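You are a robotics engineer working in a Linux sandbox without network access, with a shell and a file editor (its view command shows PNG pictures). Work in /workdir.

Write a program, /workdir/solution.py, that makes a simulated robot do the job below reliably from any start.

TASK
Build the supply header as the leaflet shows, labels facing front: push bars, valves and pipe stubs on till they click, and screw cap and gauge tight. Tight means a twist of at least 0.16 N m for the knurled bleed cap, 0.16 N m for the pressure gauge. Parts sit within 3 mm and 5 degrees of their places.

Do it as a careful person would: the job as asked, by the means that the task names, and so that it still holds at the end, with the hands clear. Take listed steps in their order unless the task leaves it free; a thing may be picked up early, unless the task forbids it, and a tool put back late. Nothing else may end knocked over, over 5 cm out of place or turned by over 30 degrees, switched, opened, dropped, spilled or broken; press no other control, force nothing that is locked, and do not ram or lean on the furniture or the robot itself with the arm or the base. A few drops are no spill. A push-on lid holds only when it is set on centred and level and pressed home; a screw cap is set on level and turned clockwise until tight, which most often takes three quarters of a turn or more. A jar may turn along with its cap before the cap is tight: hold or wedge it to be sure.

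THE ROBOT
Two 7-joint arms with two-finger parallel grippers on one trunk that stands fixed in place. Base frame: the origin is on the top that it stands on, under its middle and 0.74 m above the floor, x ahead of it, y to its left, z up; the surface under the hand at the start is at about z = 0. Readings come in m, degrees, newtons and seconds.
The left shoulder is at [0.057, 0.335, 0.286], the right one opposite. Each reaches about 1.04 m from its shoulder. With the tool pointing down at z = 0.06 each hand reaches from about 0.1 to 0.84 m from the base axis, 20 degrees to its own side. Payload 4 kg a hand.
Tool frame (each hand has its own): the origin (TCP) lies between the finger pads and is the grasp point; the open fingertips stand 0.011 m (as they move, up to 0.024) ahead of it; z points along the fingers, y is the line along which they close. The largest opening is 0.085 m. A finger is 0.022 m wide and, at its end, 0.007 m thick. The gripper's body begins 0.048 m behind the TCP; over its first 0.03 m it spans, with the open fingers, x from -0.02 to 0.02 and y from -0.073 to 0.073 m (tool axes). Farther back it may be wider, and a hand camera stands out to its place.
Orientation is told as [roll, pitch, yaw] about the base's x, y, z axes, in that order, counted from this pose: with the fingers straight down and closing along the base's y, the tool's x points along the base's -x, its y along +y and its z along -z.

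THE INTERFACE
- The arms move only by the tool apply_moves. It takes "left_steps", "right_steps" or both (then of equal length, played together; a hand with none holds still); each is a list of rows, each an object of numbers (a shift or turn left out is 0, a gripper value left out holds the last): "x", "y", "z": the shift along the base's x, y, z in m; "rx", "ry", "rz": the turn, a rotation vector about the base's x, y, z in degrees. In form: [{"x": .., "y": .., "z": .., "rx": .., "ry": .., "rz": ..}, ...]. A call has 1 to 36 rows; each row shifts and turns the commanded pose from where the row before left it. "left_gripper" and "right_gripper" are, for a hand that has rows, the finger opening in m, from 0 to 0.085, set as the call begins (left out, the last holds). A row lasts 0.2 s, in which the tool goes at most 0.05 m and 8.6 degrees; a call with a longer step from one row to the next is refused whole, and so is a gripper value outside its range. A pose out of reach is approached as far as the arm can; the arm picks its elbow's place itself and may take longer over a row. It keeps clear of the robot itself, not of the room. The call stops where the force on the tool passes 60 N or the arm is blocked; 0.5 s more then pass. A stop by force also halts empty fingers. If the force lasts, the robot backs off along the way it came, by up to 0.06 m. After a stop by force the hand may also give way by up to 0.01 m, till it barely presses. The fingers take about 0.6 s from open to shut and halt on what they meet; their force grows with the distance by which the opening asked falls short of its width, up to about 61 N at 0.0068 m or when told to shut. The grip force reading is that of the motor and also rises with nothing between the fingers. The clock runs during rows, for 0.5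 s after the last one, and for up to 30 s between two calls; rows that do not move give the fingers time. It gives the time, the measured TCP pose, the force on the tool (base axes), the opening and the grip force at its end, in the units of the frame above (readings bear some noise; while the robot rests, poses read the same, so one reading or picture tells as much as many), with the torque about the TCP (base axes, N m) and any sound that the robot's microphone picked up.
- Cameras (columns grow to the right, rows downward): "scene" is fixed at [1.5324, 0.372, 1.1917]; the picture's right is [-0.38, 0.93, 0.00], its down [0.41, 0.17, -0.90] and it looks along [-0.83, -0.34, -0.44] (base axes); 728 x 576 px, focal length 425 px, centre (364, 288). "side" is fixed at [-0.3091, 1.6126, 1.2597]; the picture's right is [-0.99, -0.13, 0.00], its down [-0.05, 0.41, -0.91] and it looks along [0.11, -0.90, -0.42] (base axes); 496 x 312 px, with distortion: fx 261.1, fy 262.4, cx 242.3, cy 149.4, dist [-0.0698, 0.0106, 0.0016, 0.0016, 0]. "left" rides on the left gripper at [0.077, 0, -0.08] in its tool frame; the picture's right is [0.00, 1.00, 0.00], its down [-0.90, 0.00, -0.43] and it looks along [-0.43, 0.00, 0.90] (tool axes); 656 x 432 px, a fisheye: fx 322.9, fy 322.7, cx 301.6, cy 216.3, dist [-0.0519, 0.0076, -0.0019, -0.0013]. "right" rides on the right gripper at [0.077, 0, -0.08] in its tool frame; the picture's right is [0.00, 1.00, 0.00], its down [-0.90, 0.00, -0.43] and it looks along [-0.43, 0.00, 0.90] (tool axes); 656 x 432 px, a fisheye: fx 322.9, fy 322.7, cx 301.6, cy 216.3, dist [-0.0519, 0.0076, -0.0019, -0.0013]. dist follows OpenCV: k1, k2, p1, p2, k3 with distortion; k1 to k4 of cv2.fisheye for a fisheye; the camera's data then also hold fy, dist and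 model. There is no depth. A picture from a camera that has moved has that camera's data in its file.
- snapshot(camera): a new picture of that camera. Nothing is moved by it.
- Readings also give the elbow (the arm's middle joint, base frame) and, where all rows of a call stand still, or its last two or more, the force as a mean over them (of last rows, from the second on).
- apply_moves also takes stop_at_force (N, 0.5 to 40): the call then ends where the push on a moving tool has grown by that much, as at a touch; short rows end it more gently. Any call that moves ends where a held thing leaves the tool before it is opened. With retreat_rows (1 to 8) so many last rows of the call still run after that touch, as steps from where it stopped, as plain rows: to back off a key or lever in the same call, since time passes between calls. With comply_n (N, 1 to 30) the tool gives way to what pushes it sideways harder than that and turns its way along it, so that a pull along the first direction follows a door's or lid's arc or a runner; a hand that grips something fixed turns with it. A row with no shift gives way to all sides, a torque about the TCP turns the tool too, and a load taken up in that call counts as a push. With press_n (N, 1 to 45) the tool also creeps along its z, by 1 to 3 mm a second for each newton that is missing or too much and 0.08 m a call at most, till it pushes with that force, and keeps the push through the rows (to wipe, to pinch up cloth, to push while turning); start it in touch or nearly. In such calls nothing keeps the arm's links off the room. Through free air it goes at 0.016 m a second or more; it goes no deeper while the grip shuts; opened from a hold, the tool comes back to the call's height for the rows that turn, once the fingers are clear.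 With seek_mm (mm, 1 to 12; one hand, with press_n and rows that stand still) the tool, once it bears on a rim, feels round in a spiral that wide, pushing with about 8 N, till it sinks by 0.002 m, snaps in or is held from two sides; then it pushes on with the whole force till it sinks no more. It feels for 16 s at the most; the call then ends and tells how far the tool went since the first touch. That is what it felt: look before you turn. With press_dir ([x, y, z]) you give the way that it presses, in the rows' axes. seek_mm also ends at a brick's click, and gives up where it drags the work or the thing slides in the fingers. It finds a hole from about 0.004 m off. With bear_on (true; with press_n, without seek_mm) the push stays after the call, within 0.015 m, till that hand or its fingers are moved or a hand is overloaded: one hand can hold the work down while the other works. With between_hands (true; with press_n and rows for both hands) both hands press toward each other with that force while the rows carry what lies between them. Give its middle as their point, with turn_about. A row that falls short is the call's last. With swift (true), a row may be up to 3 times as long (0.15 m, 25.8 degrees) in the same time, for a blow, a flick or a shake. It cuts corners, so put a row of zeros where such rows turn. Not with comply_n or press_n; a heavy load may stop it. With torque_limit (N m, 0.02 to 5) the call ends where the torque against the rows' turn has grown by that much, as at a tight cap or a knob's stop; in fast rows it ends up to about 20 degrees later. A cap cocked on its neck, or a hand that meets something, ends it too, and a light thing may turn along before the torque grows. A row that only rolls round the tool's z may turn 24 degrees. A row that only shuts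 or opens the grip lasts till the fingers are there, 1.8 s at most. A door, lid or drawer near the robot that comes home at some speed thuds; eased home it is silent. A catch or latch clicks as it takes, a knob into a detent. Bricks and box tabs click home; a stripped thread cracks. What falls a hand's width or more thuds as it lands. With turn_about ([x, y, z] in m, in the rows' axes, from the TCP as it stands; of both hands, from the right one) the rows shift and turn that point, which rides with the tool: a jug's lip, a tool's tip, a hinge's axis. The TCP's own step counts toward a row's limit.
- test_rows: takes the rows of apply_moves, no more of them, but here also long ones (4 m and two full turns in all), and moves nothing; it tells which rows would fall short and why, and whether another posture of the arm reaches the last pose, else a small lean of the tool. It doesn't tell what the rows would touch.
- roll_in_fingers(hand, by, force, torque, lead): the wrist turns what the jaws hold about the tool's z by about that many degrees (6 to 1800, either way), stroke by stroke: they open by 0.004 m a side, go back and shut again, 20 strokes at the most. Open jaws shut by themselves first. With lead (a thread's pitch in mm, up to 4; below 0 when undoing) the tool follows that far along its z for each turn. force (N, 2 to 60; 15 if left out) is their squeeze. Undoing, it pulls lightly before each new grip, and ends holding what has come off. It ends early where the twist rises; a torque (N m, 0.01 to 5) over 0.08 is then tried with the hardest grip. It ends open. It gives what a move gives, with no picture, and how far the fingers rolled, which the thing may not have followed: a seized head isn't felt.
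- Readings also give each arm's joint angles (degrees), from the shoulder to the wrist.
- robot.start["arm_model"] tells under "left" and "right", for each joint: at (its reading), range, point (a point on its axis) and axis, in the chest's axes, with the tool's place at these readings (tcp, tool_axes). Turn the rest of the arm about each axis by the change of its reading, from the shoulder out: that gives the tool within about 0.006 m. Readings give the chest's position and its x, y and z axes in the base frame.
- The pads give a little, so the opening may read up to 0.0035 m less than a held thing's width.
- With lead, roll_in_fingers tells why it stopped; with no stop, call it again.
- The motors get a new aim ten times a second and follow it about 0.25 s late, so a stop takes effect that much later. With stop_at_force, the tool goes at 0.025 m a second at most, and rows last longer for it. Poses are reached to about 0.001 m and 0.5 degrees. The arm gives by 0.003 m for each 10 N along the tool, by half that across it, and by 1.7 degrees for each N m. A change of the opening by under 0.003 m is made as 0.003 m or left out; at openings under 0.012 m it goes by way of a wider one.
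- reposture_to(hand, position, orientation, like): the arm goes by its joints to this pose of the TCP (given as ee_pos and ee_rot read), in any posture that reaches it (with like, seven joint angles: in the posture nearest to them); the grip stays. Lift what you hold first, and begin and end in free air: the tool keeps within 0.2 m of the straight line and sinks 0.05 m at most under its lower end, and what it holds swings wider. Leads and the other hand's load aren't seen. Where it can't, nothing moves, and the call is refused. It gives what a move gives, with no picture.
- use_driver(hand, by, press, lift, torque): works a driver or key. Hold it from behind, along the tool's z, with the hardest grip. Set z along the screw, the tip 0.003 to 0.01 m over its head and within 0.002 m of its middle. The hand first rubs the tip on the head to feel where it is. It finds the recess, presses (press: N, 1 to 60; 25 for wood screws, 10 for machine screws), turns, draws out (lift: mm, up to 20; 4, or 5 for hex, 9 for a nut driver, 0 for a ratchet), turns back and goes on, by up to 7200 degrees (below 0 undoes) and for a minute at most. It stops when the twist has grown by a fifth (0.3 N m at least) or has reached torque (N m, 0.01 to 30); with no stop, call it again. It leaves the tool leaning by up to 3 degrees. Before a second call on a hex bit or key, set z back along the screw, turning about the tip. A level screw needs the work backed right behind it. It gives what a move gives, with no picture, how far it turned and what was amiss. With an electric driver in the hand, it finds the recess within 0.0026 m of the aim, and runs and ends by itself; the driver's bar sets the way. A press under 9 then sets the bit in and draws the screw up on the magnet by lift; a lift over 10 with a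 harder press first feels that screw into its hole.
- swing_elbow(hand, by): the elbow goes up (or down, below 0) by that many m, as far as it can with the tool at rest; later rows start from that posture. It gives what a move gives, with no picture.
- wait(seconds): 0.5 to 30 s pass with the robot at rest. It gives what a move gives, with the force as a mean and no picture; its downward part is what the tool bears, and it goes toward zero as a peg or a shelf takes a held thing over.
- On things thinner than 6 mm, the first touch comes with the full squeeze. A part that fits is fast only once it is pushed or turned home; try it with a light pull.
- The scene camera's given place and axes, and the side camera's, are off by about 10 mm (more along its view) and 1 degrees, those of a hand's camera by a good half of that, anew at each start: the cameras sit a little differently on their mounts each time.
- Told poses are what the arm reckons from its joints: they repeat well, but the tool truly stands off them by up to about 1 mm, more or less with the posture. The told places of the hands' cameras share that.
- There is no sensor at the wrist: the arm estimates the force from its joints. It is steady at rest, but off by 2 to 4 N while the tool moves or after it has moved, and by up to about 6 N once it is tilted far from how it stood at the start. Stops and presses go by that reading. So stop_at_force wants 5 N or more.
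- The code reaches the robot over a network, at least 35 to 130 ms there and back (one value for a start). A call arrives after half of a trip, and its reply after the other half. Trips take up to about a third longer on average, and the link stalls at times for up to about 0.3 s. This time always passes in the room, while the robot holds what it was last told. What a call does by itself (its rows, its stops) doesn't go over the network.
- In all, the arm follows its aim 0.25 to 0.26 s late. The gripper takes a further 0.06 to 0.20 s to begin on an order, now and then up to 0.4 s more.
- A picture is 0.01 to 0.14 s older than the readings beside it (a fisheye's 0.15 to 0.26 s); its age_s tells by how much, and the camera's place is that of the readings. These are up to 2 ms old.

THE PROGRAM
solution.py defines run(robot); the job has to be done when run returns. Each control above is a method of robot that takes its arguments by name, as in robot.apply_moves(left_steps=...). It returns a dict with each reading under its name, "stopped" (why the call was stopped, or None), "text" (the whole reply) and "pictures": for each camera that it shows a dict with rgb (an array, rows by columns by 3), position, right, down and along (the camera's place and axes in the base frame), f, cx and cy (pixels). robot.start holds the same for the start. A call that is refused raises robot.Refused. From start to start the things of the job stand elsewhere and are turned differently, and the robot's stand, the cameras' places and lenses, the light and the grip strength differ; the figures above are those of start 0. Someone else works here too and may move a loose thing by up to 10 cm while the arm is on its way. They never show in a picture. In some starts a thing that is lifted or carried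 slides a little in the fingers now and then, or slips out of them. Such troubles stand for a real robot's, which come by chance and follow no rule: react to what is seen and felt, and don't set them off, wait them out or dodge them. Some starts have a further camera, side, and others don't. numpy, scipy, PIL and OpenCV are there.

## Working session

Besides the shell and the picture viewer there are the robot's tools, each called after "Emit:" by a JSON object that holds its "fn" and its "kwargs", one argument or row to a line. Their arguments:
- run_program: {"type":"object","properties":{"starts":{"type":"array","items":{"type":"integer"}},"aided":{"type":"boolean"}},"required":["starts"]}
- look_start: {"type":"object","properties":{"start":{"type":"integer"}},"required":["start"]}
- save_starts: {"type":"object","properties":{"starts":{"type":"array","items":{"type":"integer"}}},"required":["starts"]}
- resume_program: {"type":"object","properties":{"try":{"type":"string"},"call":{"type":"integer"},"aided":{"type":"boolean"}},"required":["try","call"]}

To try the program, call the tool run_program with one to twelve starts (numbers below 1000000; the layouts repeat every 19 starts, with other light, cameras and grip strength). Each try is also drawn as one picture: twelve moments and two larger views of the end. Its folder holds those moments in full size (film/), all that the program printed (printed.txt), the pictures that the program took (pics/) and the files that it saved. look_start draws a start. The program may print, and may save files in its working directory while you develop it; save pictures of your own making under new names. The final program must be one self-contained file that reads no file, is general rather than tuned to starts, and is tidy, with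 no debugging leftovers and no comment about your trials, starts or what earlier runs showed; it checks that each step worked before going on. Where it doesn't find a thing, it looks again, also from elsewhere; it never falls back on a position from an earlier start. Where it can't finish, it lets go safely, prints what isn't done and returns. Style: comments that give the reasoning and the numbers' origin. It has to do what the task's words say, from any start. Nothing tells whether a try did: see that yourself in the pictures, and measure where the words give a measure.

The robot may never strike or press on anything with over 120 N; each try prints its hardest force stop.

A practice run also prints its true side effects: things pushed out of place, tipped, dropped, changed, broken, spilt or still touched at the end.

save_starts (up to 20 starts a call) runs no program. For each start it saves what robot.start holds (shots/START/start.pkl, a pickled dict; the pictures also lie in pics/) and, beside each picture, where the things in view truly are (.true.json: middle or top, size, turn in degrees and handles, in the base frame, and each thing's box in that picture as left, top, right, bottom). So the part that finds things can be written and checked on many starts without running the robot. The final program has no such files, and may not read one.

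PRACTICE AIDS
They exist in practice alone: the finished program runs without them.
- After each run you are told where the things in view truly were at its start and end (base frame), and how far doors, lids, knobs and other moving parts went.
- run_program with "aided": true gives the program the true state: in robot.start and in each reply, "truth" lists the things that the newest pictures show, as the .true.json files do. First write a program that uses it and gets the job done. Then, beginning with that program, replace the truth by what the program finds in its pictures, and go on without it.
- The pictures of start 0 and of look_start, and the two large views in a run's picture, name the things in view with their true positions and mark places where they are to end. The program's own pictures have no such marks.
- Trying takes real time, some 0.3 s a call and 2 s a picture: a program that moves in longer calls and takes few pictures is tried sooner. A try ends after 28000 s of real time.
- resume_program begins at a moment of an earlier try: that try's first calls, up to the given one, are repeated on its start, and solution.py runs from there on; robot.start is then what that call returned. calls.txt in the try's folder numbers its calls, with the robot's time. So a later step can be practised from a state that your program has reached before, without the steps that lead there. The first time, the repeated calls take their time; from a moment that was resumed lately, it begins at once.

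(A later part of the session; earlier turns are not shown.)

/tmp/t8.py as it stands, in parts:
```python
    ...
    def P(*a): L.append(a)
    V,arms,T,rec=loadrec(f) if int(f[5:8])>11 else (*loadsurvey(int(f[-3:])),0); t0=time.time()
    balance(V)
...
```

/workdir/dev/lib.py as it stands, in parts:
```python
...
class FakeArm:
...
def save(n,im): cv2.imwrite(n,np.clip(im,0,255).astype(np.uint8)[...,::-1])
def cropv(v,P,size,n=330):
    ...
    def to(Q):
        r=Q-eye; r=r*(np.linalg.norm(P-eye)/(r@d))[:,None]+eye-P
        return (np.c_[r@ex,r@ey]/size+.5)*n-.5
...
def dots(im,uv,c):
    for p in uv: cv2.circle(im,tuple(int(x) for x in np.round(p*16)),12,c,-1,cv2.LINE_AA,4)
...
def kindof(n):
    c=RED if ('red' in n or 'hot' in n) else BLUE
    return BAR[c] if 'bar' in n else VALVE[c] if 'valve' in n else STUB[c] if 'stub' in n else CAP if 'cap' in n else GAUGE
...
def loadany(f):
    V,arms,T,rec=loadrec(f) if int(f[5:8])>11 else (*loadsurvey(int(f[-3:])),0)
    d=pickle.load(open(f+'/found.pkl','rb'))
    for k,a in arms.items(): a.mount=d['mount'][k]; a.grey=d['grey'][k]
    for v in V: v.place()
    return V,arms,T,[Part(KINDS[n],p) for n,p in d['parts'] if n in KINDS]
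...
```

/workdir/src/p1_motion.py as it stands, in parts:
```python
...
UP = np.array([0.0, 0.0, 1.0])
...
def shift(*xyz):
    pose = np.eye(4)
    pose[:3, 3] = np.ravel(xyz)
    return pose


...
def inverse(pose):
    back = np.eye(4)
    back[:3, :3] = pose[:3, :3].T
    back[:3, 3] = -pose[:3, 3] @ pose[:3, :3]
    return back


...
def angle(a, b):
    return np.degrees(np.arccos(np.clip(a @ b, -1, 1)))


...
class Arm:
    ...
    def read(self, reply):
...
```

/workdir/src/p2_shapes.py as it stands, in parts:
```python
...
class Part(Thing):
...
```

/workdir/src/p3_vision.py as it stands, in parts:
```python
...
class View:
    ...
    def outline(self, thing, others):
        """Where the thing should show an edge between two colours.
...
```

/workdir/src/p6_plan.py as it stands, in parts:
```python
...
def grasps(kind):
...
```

```bash
cd /workdir && grep -v -E "^ *[0-9.]+     [a-z]|header" runs/014_start118/log.txt | cut -c1-150 | sed -n '61,140p' | sed -E 's/ +/ /g'; sed -n '/^[0-9]* 59[79]\./,/^[0-9]* 610/p' runs/014_start118/trace.txt | cut -c1-260 | sed -E 's/(left|right) joints allow.*//' | head -12
```

```text
 670.8 red stub left cost 0.8 from [0.152, 0.081, 0.04] lean 0/0 yaw 104/165 w 17 tip 37 seat
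 681.1 take 0.78 0.84 true(-0.0 -0.8 0.6|yaw 0.0 tilt 0/0)
 693.7 hand loose 0.65 (2.9 0.5 -1.5|-0.4 3.0 1.8) true(-0.5 0.5 -0.4|yaw 0.0 tilt 0/0)
 693.7 slid 0.4 0.67 (5.0 0.6 -1.4|-0.3 3.2 -0.0)
 698.3 above true(-3.1 1.1 -0.8|yaw 0.0 tilt 3/0)
 699.5 touch (-0.0 -0.3 21.5|-0.2 -0.1 0.1) [-1.1 -0.6 1. ]
 716.7 seek (1.2 -2.4 20.8|0.6 -0.2 1.0) [-0.47 -0.73 8.56]
 717.7 TROUBLE the red stub does not go in
 800.4 survey 10 []
 800.4 red stub right cost 1.0 from [0.135, 0.18, 0.04] lean 10/10 yaw -89/-105 w 17 tip 38 seat
 829.4 take 0.52 0.74 true(-0.7 0.5 0.6|yaw 0.0 tilt 0/0)
 844.0 hand loose 0.58 (1.1 0.6 0.1|0.3 1.7 -0.8) true(-0.3 1.1 -0.4|yaw 0.0 tilt 0/0)
 844.0 slid 0.48 0.59 (-3.0 -0.5 0.1|0.4 -2.3 2.7)
 848.7 above true(-0.0 2.2 0.7|yaw 0.0 tilt 2/0)
 850.0 touch (0.2 -0.0 18.4|0.2 0.0 -0.1) [ 1.6 -1. 2.5]
 860.6 seek (-4.5 -2.3 0.4|-0.5 -1.5 0.1) [ 1.16 -1.58 7.79]
 863.7 press 32 True (-2.0 0.5 -1.1|0.7 -0.3 0.0) [ 0.9 -7.35 23.87]
 868.0 inspect 0.21 0.91 (-0.2 0.1 0.2|-0.0 -0.0 0.0) true(-1.9 1.3 0.2|yaw 0.0 tilt 1/0)
 868.0 red stub left cost 1.2 from [0.153, 0.082, 0.04] lean 0/0 yaw 117/120 w 17 tip 37 seat
 887.9 take 0.84 0.84 true(0.1 -0.4 0.6|yaw 0.0 tilt 0/0)
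 901.2 hand loose 0.68 (2.8 -0.0 -1.4|0.4 2.1 2.9) true(0.3 0.4 -0.0|yaw 0.0 tilt 0/0)
 901.2 slid 0.47 0.7 (4.1 -0.1 -1.3|0.1 2.4 -0.2)
 903.4 above true(-1.4 2.4 -1.1|yaw 0.0 tilt 2/0)
 904.5 touch (-0.1 -0.2 21.1|-0.2 -0.0 -0.1) [-1.3 -0.5 0.9]
 913.1 seek (1.0 -3.7 2.9|-0.0 -0.6 -0.1) [-1.04 -1.24 7.29]
 916.2 press 32 True (2.6 -4.0 1.7|-0.2 0.1 -0.1) [-3.85 -1.12 28.33]
 920.6 inspect 0.8 0.93 (0.1 -0.0 -3.4|0.0 0.0 0.0) true(0.9 -0.9 0.5|yaw 0.0 tilt 1/0)
 920.6 red stub left cost 1.1 from [0.144, 0.131, 0.04] lean 10/10 yaw 104/-120 w 17 tip 38 seat
 925.6 take 0.74 0.83 true(-0.5 -0.2 0.6|yaw 0.0 tilt 0/0)
 943.3 hand loose 0.71 (2.8 0.7 -2.2|0.1 1.5 1.9) true(-0.2 0.4 0.4|yaw 0.0 tilt 0/0)
 947.4 above true(0.2 0.5 0.2|yaw 0.0 tilt 1/0)
 949.3 touch (0.2 0.2 1.2|-0.0 0.2 -0.1) [-2.5 -0.8 2.1]
 951.5 press 32 True (0.3 0.2 -0.5|-0.2 0.5 -0.1) [-7.47 -2.58 27.53]
 955.9 inspect 0.58 0.92 (0.1 -0.0 -0.7|0.0 0.0 -0.0) true(-0.0 0.7 0.0|yaw 0.0 tilt 0/0)
 955.9 blue valve left cost 4.5 from [0.24, 0.489, 0.027] lean 15/15 yaw 25/30 w 27 tip 38 seat
 964.7 take 0.92 0.91 true(-1.1 0.2 -0.0|yaw 0.2 tilt 0/0)
 977.9 hand loose 0.82 (-0.2 -0.2 -0.2|-0.1 -0.2 -0.1) true(-0.6 -0.4 0.4|yaw 0.1 tilt 0/0)
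 981.9 above true(-1.2 0.3 -0.2|yaw -0.3 tilt 0/0)
 983.6 touch (-0.5 -0.1 4.7|0.3 -0.2 -0.2) [-1. -0.6 -6.3]
 985.9 press 32 True (0.3 0.4 -2.0|-0.1 0.2 -0.6) [-4.48 -0.88 22.43]
 990.4 inspect 0.85 0.94 (-0.1 0.2 0.2|-0.0 -0.0 -0.9) true(-0.6 0.8 0.3|yaw -1.1 tilt 0/0)
 990.4 blue valve left cost 3.8 from [0.183, 0.535, 0.027] lean 15/15 yaw -6/0 w 27 tip 22 seat
 995.6 take 0.84 0.91 true(-0.9 -0.2 -0.0|yaw -0.7 tilt 0/0)
1008.8 hand loose 0.66 (0.4 0.5 -0.4|-0.4 0.5 -0.3) true(-0.6 0.6 0.2|yaw -0.1 tilt 0/0)
1012.8 above true(-0.8 -0.1 0.3|yaw 0.7 tilt 1/0)
1014.3 touch (-0.5 0.1 11.0|0.1 -0.4 0.3) [-0.2 -1.5 -5.1]
1016.5 press 32 True (-0.1 0.4 -0.3|-0.2 -0.0 0.1) [-2.85 -1.66 19.96]
1021.5 inspect 0.81 0.91 (-0.0 0.2 -0.1|0.0 0.0 1.7) true(-0.6 0.5 0.3|yaw 1.0 tilt 0/0)
1021.5 blue valve left cost 3.4 from [0.177, 0.616, 0.027] lean 15/15 yaw -5/0 w 27 tip 22 seat
1028.2 take 0.87 0.9 true(-1.0 -0.3 -0.0|yaw -0.2 tilt 0/0)
1044.9 hand loose 0.67 (0.3 0.5 -0.3|-0.4 0.5 -0.6) true(-1.1 0.8 0.5|yaw -0.7 tilt 0/0)
1049.0 above true(-1.6 -0.2 0.1|yaw 0.2 tilt 0/0)
1050.4 touch (-0.2 -0.1 10.7|0.2 -0.1 -0.3) [ 0.7 -0.6 -6. ]
1052.7 press 32 True (-0.0 0.3 -0.0|0.0 0.1 -0.4) [-2.23 -2.6 19.27]
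1057.5 inspect 0.74 0.93 (-0.0 0.1 -0.1|0.0 0.0 0.2) true(-1.7 0.6 0.1|yaw -0.1 tilt 0/0)
1057.5 blue stub right cost 0.6 from [0.086, 0.171, 0.04] lean 10/10 yaw -83/-105 w 17 tip 38 seat
1072.8 take 0.64 0.71 true(-1.5 0.8 0.6|yaw 0.0 tilt 0/0)
1087.0 hand loose 0.53 (6.3 0.6 -0.8|0.1 8.9 -0.9) true(-0.4 0.5 -0.3|yaw 0.0 tilt 0/0)
1091.2 above true(-0.4 0.8 0.3|yaw 0.0 tilt 0/0)
1093.1 touch (0.1 -0.1 1.0|-0.0 -0.0 0.1) [ 0.8 -0.2 2.9]
1095.3 press 32 True (-0.1 1.9 -0.4|0.6 0.0 0.1) [-1.34 -7.56 24.89]
1099.7 inspect 0.72 0.94 (-0.0 0.1 -3.0|-0.0 -0.0 -0.0) true(-1.2 1.5 -0.1|yaw 0.0 tilt 1/0)
1099.7 blue stub right cost 0.8 from [0.095, 0.122, 0.04] lean 10/10 yaw -75/-105 w 17 tip 38 seat
1105.4 take 0.57 0.67 true(-1.0 -0.4 0.6|yaw 0.0 tilt 0/0)
1118.4 hand loose 0.57 (-0.2 0.4 0.0|0.5 0.1 1.0) true(-0.0 0.5 -0.2|yaw 0.0 tilt 0/0)
1122.7 above true(-0.6 0.2 -0.3|yaw 0.0 tilt 0/0)
1124.3 touch (-0.5 0.2 0.9|0.1 -0.1 0.3) [ 0.8 -1.4 4.6]
1126.5 press 32 True (-0.1 2.1 -0.6|0.8 -0.3 0.3) [-0.59 -8.86 25.5 ]
1131.3 inspect 0.73 0.91 (-0.1 0.1 -2.5|-0.0 -0.0 -0.0) true(-1.1 1.3 -1.0|yaw 0.0 tilt 1/0)
1131.3 blue stub left cost 1.3 from [0.103, 0.073, 0.04] lean 10/10 yaw 162/-120 w 17 tip 38 seat
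1151.7 take 0.76 0.94 true(0.1 -0.0 0.6|yaw 0.0 tilt 0/0)
1168.2 hand loose 0.74 (1.7 1.0 -1.7|0.6 1.0 2.1) true(-0.4 0.3 0.2|yaw 0.0 tilt 0/0)
1168.2 slid 0.44 0.75 (2.9 0.8 -1.6|0.1 1.4 0.8)
1170.8 above true(-2.0 -1.6 -0.6|yaw 0.0 tilt 1/0)
1171.9 touch (0.5 0.1 20.2|0.1 -0.0 -0.1) [-0.1 -1.5 0.4]
1178.0 seek (2.5 2.1 2.2|0.1 0.7 0.3) [-1.21 -0.92 6.47]
1181.0 press 32 True (1.9 2.7 0.6|-0.1 0.1 -0.4) [-6.36 -2.04 28.35]
1185.8 inspect 0.62 0.87 (0.1 -0.0 -2.1|0.0 0.0 -0.0) true(0.1 1.4 0.1|yaw 0.0 tilt 1/0)
1191.9 real 4517
242 597.1 wait seconds=0.5 ->  
243 597.1 snapshot camera=left ->  
244 598.5 apply_moves lx2[0.1, -0.6, -15.7, 0.4, 0.1, 2.4] -> p[307.5, 271.1, 135.0] r[0.2, 0.4, -27.5] F[0.1, -1.0, 0.0] T[0.36, 0.12, 0.16] w0.026 
245 599.3 apply_moves lx1[-0.3, -0.3, 0.4, -0.4, -0.0, -0.0] -> p[307.3, 270.9, 135.3] r[0.2, 0.3, -27.5] F[0.0, -0.8, -0.4] T[0.32, 0.02, 0.14] w0.026 
246 600.8 apply_moves lx5[-0.1, -0.1, -23.9, -0.3, 0.1, -0.0] stop_at_force=7 -> p[307.4, 271.0, 125.3] r[-0.5, 0.1, -27.5] F[-1.0, -1.3, -1.9] T[0.42, -0.12, -0.01] w0.026 
247 603.0 apply_moves lx8[0.0, 0.0, 0.0, 0.0, 0.0, 0.0] press_n=32 press_dir=[0, 0, -1] -> p[309.9, 270.0, 114.6] r[-0.6, -0.2, -27.3] F[-3.03, -0.55, 21.57] T[0.18, 0.02, 0.26] w0.026 
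248 605.3 apply_moves lx8[0.0, 0.0, 0.0, 0.0, 0.0, 0.0] press_n=39 press_dir=[0, 0, -1] -> p[309.0, 270.2, 105.3] r[-0.6, -0.3, -27.2] F[-3.69, -1.07, 32.5] T[0.37, 0.07, 0.23] w0.0256 
249 607.1 apply_moves lx1[0.0, 0.0, 0.0, 0.0, 0.0, 0.0] left_gripper=0.039 -> p[308.9, 270.1, 105.3] r[-0.6, -0.3, -27.2] F[-0.8, -0.93, 1.23] T[0.34, 0.01, 0.05] w0.0388 
250 608.9 apply_moves lx6[0.0, 0.0, 80.0, 0.0, 0.0, 0.0] -> p[307.6, 270.4, 174.7] r[-0.4, 0.1, -27.2] F[-0.2, -1.1, -0.6] T[0.41, 0.02, -0.11] w0.0388 
251 610.1 wait seconds=0.5 ->  
```

```bash
cd /workdir && ls runs/014_start120/pics | tr '\n' ' ' | cut -c1-900; python3 - <<'E'
import cv2,glob,numpy as np
f=sorted(g for g in glob.glob('runs/014_start120/pics/*.png') if '/000_' not in g)
print(len(f)); ims=[cv2.imread(f[i]) for i in (12,13,27,28)]
cv2.imwrite('/tmp/a.png',np.vstack([np.hstack(ims[:2]),np.hstack(ims[2:])]))
E
awk '$2>119 && $2<160' runs/014_start120/trace.txt | cut -c1-230 | sed -E 's/(left|right) joints allow.*//'
```

```text
000_left.json 000_left.png 000_right.json 000_right.png 000_scene.json 000_scene.png 007_right.json 007_right.png 012_right.json 012_right.png 017_right.json 017_right.png 022_right.json 022_right.png 027_right.json 027_right.png 031_right.json 031_right.png 039_left.json 039_left.png 044_left.json 044_left.png 049_left.json 049_left.png 053_left.json 053_left.png 058_left.json 058_left.png 063_left.json 063_left.png 073_right.json 073_right.png 089_right.json 089_right.png 103_right.json 103_right.png 107_right.json 107_right.png 112_right.json 112_right.png 116_right.json 116_right.png 120_right.json 120_right.png 125_right.json 125_right.png 129_right.json 129_right.png 136_left.json 136_left.png 140_left.json 140_left.png 145_left.json 145_left.png 149_left.json 149_left.png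 154_left.json 154_left.png 158_left.json 158_left.png 163_left.json 163_left.png 174_right.json 174_right.png 
56
57 119.4 apply_moves rx30[2.0, 718.8, -291.1, 18.7, -40.8, -21.3] right_gripper=0.027 -> p[391.9, 234.4, 106.9] r[-0.2, 45.1, -166.5] F[1.5, -2.1, 1.5] T[0.32, 0.21, 0.04] w0.0267 
58 120.5 wait seconds=0.5 ->  head pan, tilt: [4.5, 65.3]
59 120.5 snapshot camera=right ->  
60 121.8 apply_moves rx2[-1.9, -0.4, -39.4, -0.1, -0.0, 0.5] -> p[390.4, 233.1, 67.3] r[-0.1, 45.1, -166.0] F[1.7, -1.0, 2.2] T[0.11, 0.33, -0.08] w0.0267 
61 122.7 apply_moves rx1[0.7, 0.0, 0.3, -0.1, 0.1, -0.0] -> p[392.2, 233.0, 67.7] r[-0.2, 45.0, -166.1] F[1.5, -0.8, 2.2] T[0.1, 0.3, -0.1] w0.0267 
62 123.5 apply_moves rx1[-1.1, 0.1, -0.1, -0.1, -0.0, -0.0] -> p[390.7, 232.9, 67.3] r[0.5, 44.9, -165.5] F[1.8, 0.0, 2.0] T[0.04, 0.31, -0.11] w0.0267 
63 124.4 apply_moves rx1[0.4, 0.2, 0.3, 0.4, -0.0, -0.1] -> p[390.1, 233.4, 67.3] r[-0.2, 45.0, -166.1] F[1.6, 0.0, 2.3] T[0.06, 0.29, -0.11] w0.0267 
64 126.6 apply_moves rx8[1.0, -0.3, -39.7, -0.1, -0.0, -0.0] stop_at_force=10 -> p[391.7, 233.6, 27.9] r[-0.2, 45.0, -166.1] F[2.2, -0.9, 3.3] T[0.28, 0.43, -0.07] w0.0267 
65 127.4 apply_moves rx1[-0.6, -0.5, -0.3, -0.1, -0.0, -0.0] -> p[390.4, 233.0, 27.3] r[0.5, 44.9, -165.5] F[3.0, -0.7, 3.0] T[0.31, 0.53, -0.12] w0.0267 
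66 128.2 apply_moves rx1[0.7, 0.1, 0.3, 0.4, -0.0, -0.1] -> p[391.8, 232.8, 27.3] r[-0.2, 45.0, -166.1] F[3.3, -1.2, 2.5] T[0.41, 0.52, -0.04] w0.0267 
67 129.1 apply_moves rx1[-0.7, 0.3, 0.3, -0.1, -0.0, -0.0] -> p[390.6, 234.0, 27.2] r[-0.2, 45.0, -166.1] F[3.3, -1.8, 2.8] T[0.47, 0.52, 0.01] w0.0267 
68 130.3 apply_moves rx1[0.0, 0.0, 0.0, 0.0, 0.0, 0.0] right_gripper=0.0 -> p[390.7, 233.6, 28.1] r[-0.2, 45.0, -166.1] F[3.4, -1.39, 2.38] T[0.44, 0.52, 0.03] w0.0157 
69 131.4 apply_moves rx2[0.0, 0.0, 30.0, 0.0, 0.0, 0.0] -> p[390.1, 232.4, 56.7] r[0.1, 44.6, -165.9] F[3.5, -1.8, -4.6] T[0.16, 0.48, -0.06] w0.0157 
70 131.4 test_rows rx12[-41.5, -404.9, 0.1, 12.3, 86.6, -44.1] ->  every row is in reach
71 138.7 apply_moves rx32[-41.5, -404.9, 30.1, 12.3, 86.6, -44.1] -> p[349.9, -171.6, 87.1] r[-0.4, -44.3, 150.0] F[0.6, 1.8, 0.9] T[-0.47, -0.63, 0.38] w0.0151 
72 139.8 wait seconds=0.5 ->  head pan, tilt: [4.5, 65.3]
73 139.8 snapshot camera=right ->  
74 143.5 wait seconds=0.5 ->  head pan, tilt: [4.5, 65.3]
75 143.5 test_rows rx12[42.7, 404.9, -59.4, -12.6, -86.5, 44.0] ->  every row is in reach
76 150.8 apply_moves rx32[42.7, 404.9, -29.4, -12.6, -86.5, 44.0] -> p[391.9, 233.5, 59.2] r[-1.3, 44.7, -167.5] F[1.9, -3.1, 0.8] T[0.59, 0.34, 0.03] w0.0159 
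77 152.1 apply_moves rx7[0.2, -0.1, -33.4, -0.8, -0.5, 0.6] stop_at_force=6 -> p[392.1, 233.5, 56.6] r[-1.3, 44.6, -167.1] F[1.4, -2.4, 0.5] T[0.43, 0.36, 0.13] w0.0159 
78 153.3 apply_moves rx1[0.0, 0.0, 0.0, 0.0, 0.0, 0.0] right_gripper=0.027 -> p[392.1, 234.0, 56.4] r[0.7, 45.1, -165.7] F[1.78, -2.58, 1.37] T[0.27, 0.26, 0.24] w0.0267 
79 155.1 apply_moves rx6[0.0, 0.0, 80.0, 0.0, 0.0, 0.0] -> p[392.2, 233.6, 136.3] r[0.6, 45.0, -165.7] F[-1.0, -2.0, 1.7] T[0.3, 0.02, -0.16] w0.0267 
80 156.2 apply_moves rx1[0.0, 0.0, 0.0, 0.0, 0.0, 0.0] right_gripper=0.039 -> p[392.2, 233.8, 136.4] r[0.6, 45.1, -165.7] F[-1.02, -1.95, 1.76] T[0.29, 0.02, -0.16] w0.0389 
81 157.2 apply_moves rx2[0.0, 0.0, 30.0, 0.0, 0.0, 0.0] -> p[392.0, 233.5, 166.2] r[0.6, 45.0, -165.8] F[1.3, -2.6, 0.2] T[0.47, -0.01, -0.04] w0.0389 
82 157.2 test_rows rx12[-62.8, -579.5, 82.3, -19.9, 7.7, 111.8] ->  every row is in reach
```

View /tmp/a.png

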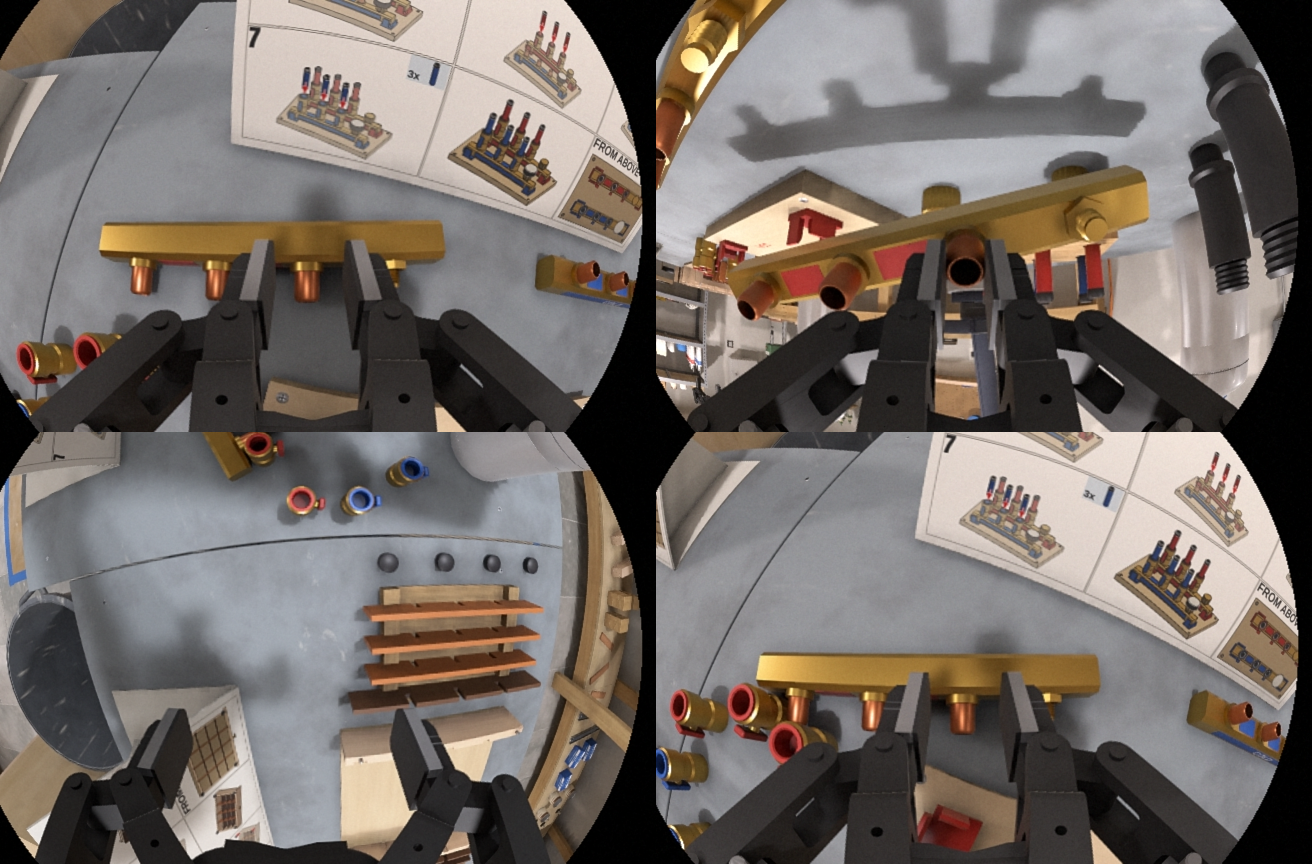

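```bash
cd /workdir && export OMP_NUM_THREADS=1 OPENBLAS_NUM_THREADS=1 && sed -i 's/; t0=time.time()$/; t0=time.time(); V=V[:12]/' /tmp/t8.py && python3 /tmp/t8.py runs/014_start118 | cut -c1-100 && cat > /tmp/t17.py <<'E'
exec(open('/workdir/dev/lib.py').read())
V,arms,T,found=loadany('runs/014_start118'); ims=[]
for v in V[12:]:
    tool=v.hand[0].pose
    for t in v.truth:
        if 'stub' in t['name'] and len(ims)<8:
            d=np.linalg.norm(tool[:3,3]-t['centre']); k=kindof(t['name'])
            if d<.035: pose=tool@inverse([g for g in grasps(k) if g.firm and abs(angle(g.pose[:3,2],-UP)-angle(tool[:3,2],-UP))<3 and (tool@inverse(g.pose))[2,2]>.995][0].pose)
            elif d<.115 and t['centre'][2]>.12 and np.linalg.norm((tool[:3,3]-t['centre'])[:2])<.015: pose=shift(*t['centre'][:2],.0896)
            else: continue
            if (len(ims)<4)!=(d<.035): continue
            p=Part(k,pose); im,to=cropv(v,p.middle+[0,0,.005],.085,380); pts,out,a,b,_=v.outline(p,[]); dots(im,to(pts),(0,255,0)); ims.append(im)
save('/tmp/a.png',np.vstack([np.hstack(ims[:4]),np.hstack((ims[4:]+ims)[:4])]))
E
python3 /tmp/t17.py
```

```text
118 t [ 7  5 35  2  4] [] board1:0.88/0.41 rack1:0.84/0.76 bar2:0.78/0.81 valve6:0.87/0.85 gauge1:0.
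```

View /tmp/a.png

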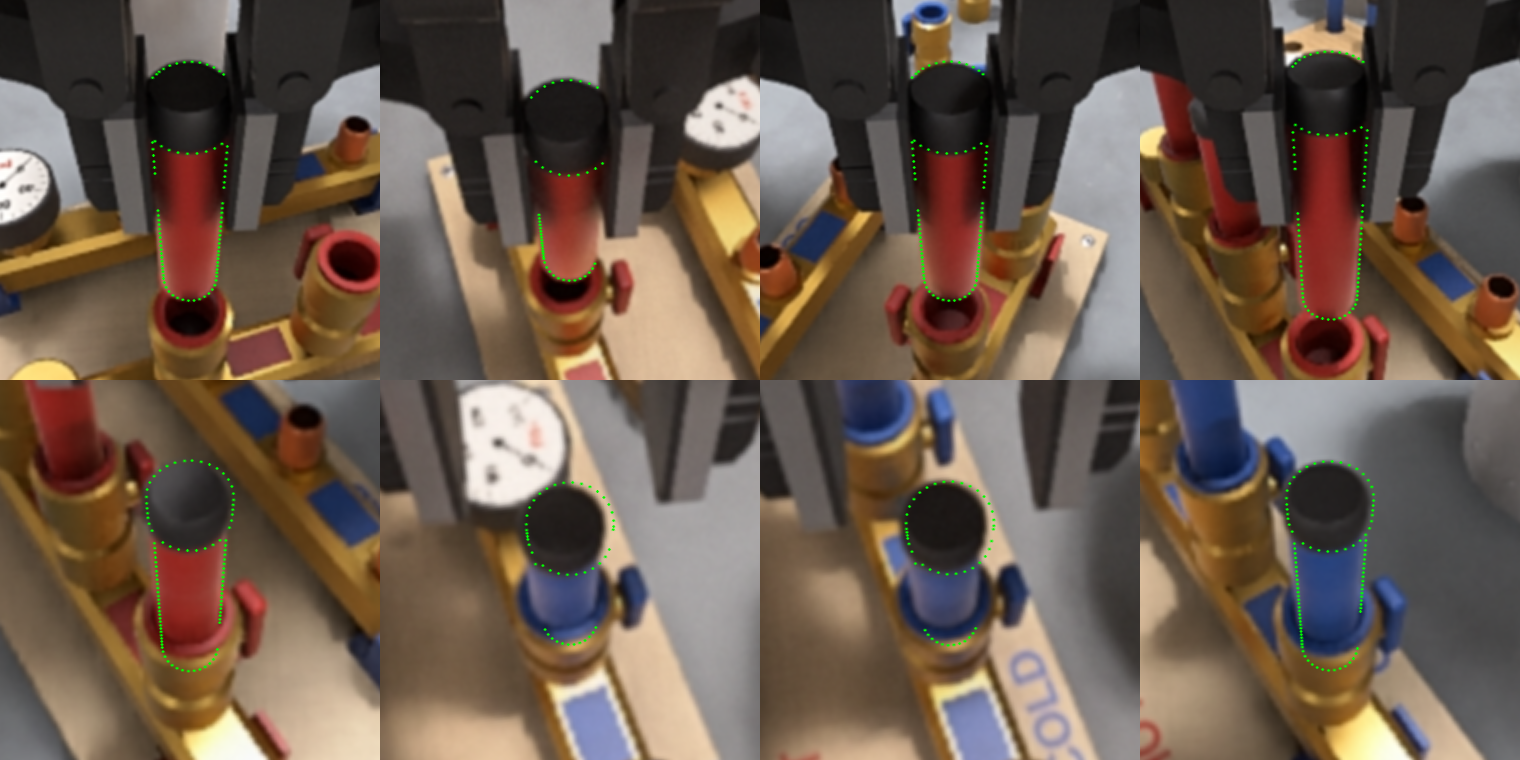

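```bash
cd /workdir; wc -l src/*.py dev/*.py; cat src/p1_motion.py
```

```text
   324 src/p1_motion.py
   233 src/p2_shapes.py
   211 src/p3_vision.py
   226 src/p4_search.py
   108 src/p5_bench.py
   173 src/p6_plan.py
   254 src/p7_work.py
    56 dev/base.py
     7 dev/build.py
    79 dev/cam.py
    59 dev/common.py
    35 dev/dims.py
    89 dev/lib.py
    14 dev/lst.py
    11 dev/m_hand.py
     5 dev/m_survey.py
    11 dev/show.py
     7 dev/t1.py
    16 dev/t2.py
     8 dev/tail.py
    25 dev/train.py
  1951 total
import copy
import functools
import itertools

import cv2
import numpy as np
from scipy import ndimage
from scipy.optimize import linear_sum_assignment
from scipy.spatial import ConvexHull
from scipy.spatial.transform import Rotation

MM = 0.001
UP = np.array([0.0, 0.0, 1.0])


class Trouble(Exception):
    """A step went wrong in a way that calls for a new look and another attempt."""


# ----------------------------------------------------------------------------------------------
# Poses (4 x 4 matrices; metres and degrees)
# ----------------------------------------------------------------------------------------------

def shift(*xyz):
    pose = np.eye(4)
    pose[:3, 3] = np.ravel(xyz)
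    return pose


def spin(vector):
    """The turn by a rotation vector in radians."""
    pose = np.eye(4)
    pose[:3, :3] = cv2.Rodrigues(np.asarray(vector, float))[0]
    return pose


def turn(axis, degrees):
    return spin(np.eye(3)["xyz".index(axis)] * np.radians(degrees))


def inverse(pose):
    back = np.eye(4)
    back[:3, :3] = pose[:3, :3].T
    back[:3, 3] = -pose[:3, 3] @ pose[:3, :3]
    return back


def carry(pose, points):
    return points @ pose[:3, :3].T + pose[:3, 3]


def raised(pose, height):
    return shift(0, 0, height) @ pose


def moved_to(pose, position):
    return shift(position - pose[:3, 3]) @ pose


def between(start, end):
    """Shift and rotation vector (radians), in base axes, that lead from one pose to another."""
    rotation = Rotation.from_matrix(end[:3, :3] @ start[:3, :3].T)
    return np.r_[end[:3, 3] - start[:3, 3], rotation.as_rotvec()]


def stepped(pose, step):
    return moved_to(spin(step[3:]) @ pose, pose[:3, 3] + step[:3])


def wrapped(degrees):
    return (degrees + 180) % 360 - 180


def heading(vector):
    return np.degrees(np.arctan2(vector[1], vector[0]))


def angle(a, b):
    return np.degrees(np.arccos(np.clip(a @ b, -1, 1)))


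HAND_DOWN = np.diag([-1.0, 1.0, -1.0, 1.0])     # the tool's axes at roll = pitch = yaw = 0


def tool_pose(position, yaw=0.0, pitch=0.0):
    return shift(position) @ turn("z", yaw) @ turn("y", pitch) @ HAND_DOWN


def yaw_and_lean(tool):
    """Splits a tool's attitude into a yaw and the lean (rotation vector) that comes before it."""
    x, y, z, w = Rotation.from_matrix((tool @ HAND_DOWN)[:3, :3]).as_quat()
    yaw = wrapped(np.degrees(2 * np.arctan2(z, w)))
    return yaw, between(HAND_DOWN, turn("z", -yaw) @ tool)[3:]


# ----------------------------------------------------------------------------------------------
# The arms
# ----------------------------------------------------------------------------------------------

def as_row(step):
    values = np.r_[step[:3], np.degrees(step[3:])]
    return dict(zip(("x", "y", "z", "rx", "ry", "rz"), map(float, values)))


class Arm:
    """One arm: its readings, its kinematics and its moves."""

    def __init__(self, robot, name):
        self.robot, self.name = robot, name
        model = robot.start["arm_model"][name]
        chest = shift(robot.start["chest position"])
        chest[:3, :3] = np.transpose(robot.start["chest axes"])
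        self.at = np.radians(model["at"])
        self.low, self.high = np.radians(model["range"]).T
        self.points = carry(chest, np.array(model["point"]))
        self.axes = np.array(model["axis"]) @ chest[:3, :3].T
        self.axes /= np.linalg.norm(self.axes, axis=1, keepdims=True)
        self.shoulder = self.points[1]
        self.read(robot.start)
        self.home = self.pose
        self.wrist = np.linalg.norm(self.points[5] - self.pose[:3, 3])    # behind the TCP
        self.mount = np.zeros(6)        # how its camera sits off the told place
        self.parked = False

    def read(self, reply):
        self.pose = shift(reply[self.name + "_ee_pos"])
        attitude = Rotation.from_euler("xyz", reply[self.name + "_ee_rot"], degrees=True)
        self.pose[:3, :3] = attitude.as_matrix() @ HAND_DOWN[:3, :3]
        self.joints = np.radians(reply[self.name + "_joint angles"])
        self.opening = reply[self.name + "_grip_width"]
        self.force = np.array(reply.get(self.name + "_mean force", reply[self.name + "_wrist_force"]))
        return reply

    # ---- kinematics

    def chain(self, joints):
        """Tool pose, Jacobian and joint points at these joint angles."""
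        link, points, axes = np.eye(4), np.zeros((7, 3)), np.zeros((7, 3))
        for i, change in enumerate(joints - self.at):
            points[i], axes[i] = carry(link, self.points[i]), link[:3, :3] @ self.axes[i]
            step = spin(self.axes[i] * change)
            step[:3, 3] = self.points[i] - step[:3, :3] @ self.points[i]
            link = link @ step
        tool = link @ self.home
        return tool, np.c_[np.cross(axes, tool[:3, 3] - points), axes].T, points

    def solve(self, goal, joints, margin=0.0):
        """The joint angles for a pose by the least joint motion, as the robot's rows go; or None."""
        low, high = self.low + margin, self.high - margin
        joints = np.clip(joints, low, high)
        for _ in range(40):
            tool, jacobian, _ = self.chain(joints)
            error = between(tool, goal)
            if np.abs(error).max() < 5e-4:
                return joints
            free = np.ones(7, bool)
            for _ in range(3):
                active = jacobian * free
                step = active.T @ np.linalg.solve(active @ active.T + 1e-4 * np.eye(6), error)
                stuck = ((joints <= low) & (step < 0)) | ((joints >= high) & (step > 0))
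                if not stuck.any():
                    break
                free &= ~stuck
            joints = np.clip(joints + step * min(1, 0.3 / np.abs(step).max()), low, high)
        return None

    def follow(self, poses, joints):
        """The posture in which a run through these poses ends, and its lowest elbow; or None."""
        elbow = np.inf
        for pose in poses:
            joints = self.solve(pose, joints)
            if joints is None:
                return None
            elbow = min(elbow, self.chain(joints)[2][3, 2])
        return joints, elbow

    def stretch(self, tool):
        """Distance from shoulder to wrist, which the elbow's range confines."""
        return np.linalg.norm(tool[:3, 3] - self.wrist * tool[:3, 2] - self.shoulder)

    def reaches(self, tool):
        # The elbow's ends (145 and 2 degrees) give 0.243 and 0.735 m; the rest is a reserve for
        # corrections and for the lead of the command while pressing.
        return 0.262 < self.stretch(tool) < 0.715

    def azimuth(self, position):
        return heading(position - self.shoulder)

    def postures(self, poses):
        """Postures at the first pose from which all the others follow, high elbow first."""
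        found = []
        wrist = poses[0][:3, 3] - self.wrist * poses[0][:3, 2]
        for swivel, roll in itertools.product((0, -50, 50), (-120, 0, 120)):
            first = np.sign(self.axes[0, 2]) * self.azimuth(wrist) + swivel
            seed = np.radians([first, 25, swivel, 95, 0, 60, roll])
            joints = self.solve(poses[0], seed, margin=np.radians(3))
            end = None if joints is None else self.follow(poses, joints)
            if end is not None:
                room = min(np.min(np.minimum(q - self.low, self.high - q)[[0, 2, 4, 5, 6]])
                           for q in (joints, end[0]))
                found.append((end[1] + 0.2 * min(room, 0.6), joints))
        return [joints for _, joints in sorted(found, key=lambda entry: -entry[0])]

    # ---- moves

    def rows(self, rows, grip=None, **options):
        if grip is not None:
            options[self.name + "_gripper"] = float(np.clip(grip, 0, 0.085))
        self.parked = False
        return self.read(self.robot.apply_moves(**{self.name + "_steps": rows}, **options))

    def rows_through(self, poses, stride):
        """Rows from the measured pose on; a row may be 0.05 m and 8.6 degrees long."""
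        rows = []
        for start, end in zip([self.pose] + poses, poses):
            step = between(start, end)
            count = max(np.linalg.norm(step[:3]) / stride, np.degrees(np.linalg.norm(step[3:])) / 8.4)
            count = max(1, int(np.ceil(count)))
            rows += [as_row(step / count)] * count
        return rows

    def move(self, poses, stride=0.045, grip=None, **options):
        """Goes through the poses in straight lines; anything that ends the move early is trouble."""
        rows = self.rows_through(list(poses), stride)
        for first in range(0, len(rows), 36):
            reply = self.rows(rows[first:first + 36], grip, **options)
            if reply["stopped"] or "out of reach" in reply["text"]:
                raise Trouble(f"{self.name} arm: {reply['stopped'] or 'a pose was out of reach'}")

    def touch(self, goal, force):
        """Goes slowly toward the goal till it is there or meets that much force."""
        return self.rows(self.rows_through([goal], 0.005), stop_at_force=force)

    def press(self, force, rows=8, **options):
        return self.rows([{}] * rows, press_n=force, press_dir=[0, 0, -1], **options)

    def rise(self, height):
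        """Straight up and slowly, as when fingers or a part have to come clear of something."""
        self.move([raised(self.pose, height)], stride=0.015)

    def settle(self, goal, within=0.5 * MM):
        """A move ends up to 1 mm and 0.5 degrees off, so the rest is asked for again."""
        for _ in range(3):
            error = between(self.pose, goal)
            if np.linalg.norm(error[:3]) < within and np.linalg.norm(error[3:]) < np.radians(0.4):
                break
            self.move([goal], stride=0.01)

    def grip(self, opening):
        """A single row that stands still lasts till the fingers are there."""
        return self.rows([{}], grip=opening)

    def can(self, poses):
        """Asks the robot itself, which also knows where the arm would meet its own body."""
        poses = poses[::-1][::len(poses) // 36 + 1][::-1]
        rows = [as_row(between(a, b)) for a, b in zip([self.pose] + poses, poses)]
        try:
            return "fall short" not in self.robot.test_rows(**{self.name + "_steps": rows})["text"]
        except self.robot.Refused:
            return False

    def arc(self, start, end, long_way):
        """Poses that swing round the arm's own foot instead of cutting across it."""
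        (yaw0, lean0), (yaw1, lean1) = yaw_and_lean(start), yaw_and_lean(end)
        yaw = wrapped(yaw1 - yaw0)
        yaw -= 360 * np.sign(yaw) * long_way
        polar0, polar1 = ([np.linalg.norm((p[:3, 3] - self.shoulder)[:2]), self.azimuth(p[:3, 3]), p[2, 3]]
                          for p in (start, end))
        change = np.subtract(polar1, polar0)
        length = np.linalg.norm([change[0], np.radians(change[1]) * max(polar0[0], polar1[0]), change[2]])
        turned = abs(yaw) + np.degrees(np.linalg.norm(lean1 - lean0))
        poses = []
        for part in np.linspace(0, 1, int(max(length / 0.085, turned / 16)) + 2)[1:]:
            radius, azimuth, z = polar0 + part * change
            position = self.shoulder * [1, 1, 0] + carry(turn("z", azimuth), np.array([radius, 0, z]))
            poses.append(shift(position) @ turn("z", yaw0 + part * yaw)
                         @ spin(lean0 + part * (lean1 - lean0)) @ HAND_DOWN)
        return poses

    def aloft(self, tool, height):
        """The pose above this one at that height at least, drawn in where that is too far."""
        high = raised(tool, max(0, height - tool[2, 3]))
        inward = (self.shoulder - high[:3, 3]) * [1, 1, 0]
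        while self.stretch(high) > 0.725:
            high = shift(0.01 * inward) @ high
        return high

    def travel(self, goal, height, then=(), grip=None):
        """Up to a safe height, across and down to the goal, in a posture that suits what follows."""
        start, over = self.aloft(self.pose, height), self.aloft(goal, height)
        ways = []
        for long_way in (False, True):
            path = [start] + self.arc(start, over, long_way) + [goal]
            end = self.follow(path + list(then), self.joints)
            # An elbow that sinks shows that the wrist is being wound against its end.
            if end is not None and end[1] > 0.42:
                ways.append((0.1 * long_way - end[1], path))
        for _, path in sorted(ways, key=lambda way: way[0]):
            if self.can(path + list(then)):
                return self.move(path, grip=grip)
        # A change of posture may sink by 0.05 m and swing wide, so it is made well above the leaflet.
        self.move([start, self.aloft(self.pose, 0.38)], grip=grip)
        over = self.aloft(goal, 0.38)
        attitude = Rotation.from_matrix((over @ HAND_DOWN)[:3, :3]).as_euler("xyz", degrees=True)
        for joints in self.postures([over, goal] + list(then))[:3]:
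            try:
                self.read(self.robot.reposture_to(hand=self.name, position=over[:3, 3].tolist(),
                                                  orientation=attitude.tolist(),
                                                  like=np.degrees(joints).tolist()))
            except self.robot.Refused:
                continue
            if self.can([self.aloft(goal, height), goal] + list(then)):
                return self.move([self.aloft(goal, height), goal])
        raise Trouble(f"{self.name} arm: no way to {goal[:3, 3].round(3)}")

    def park(self):
        """Stretched out to its own side, so that even its upper arm leans away from the work."""
        if not self.parked:
            azimuth = 80 * np.sign(self.shoulder[1]) if self.name == "left" else -25
            reach = 0.58 if self.name == "left" else 0.36
            spot = self.shoulder * [1, 1, 0] + carry(turn("z", azimuth), np.array([reach, 0, 0.4]))
            self.travel(tool_pose(spot, azimuth - 120), 0.3)
            self.parked = True
```

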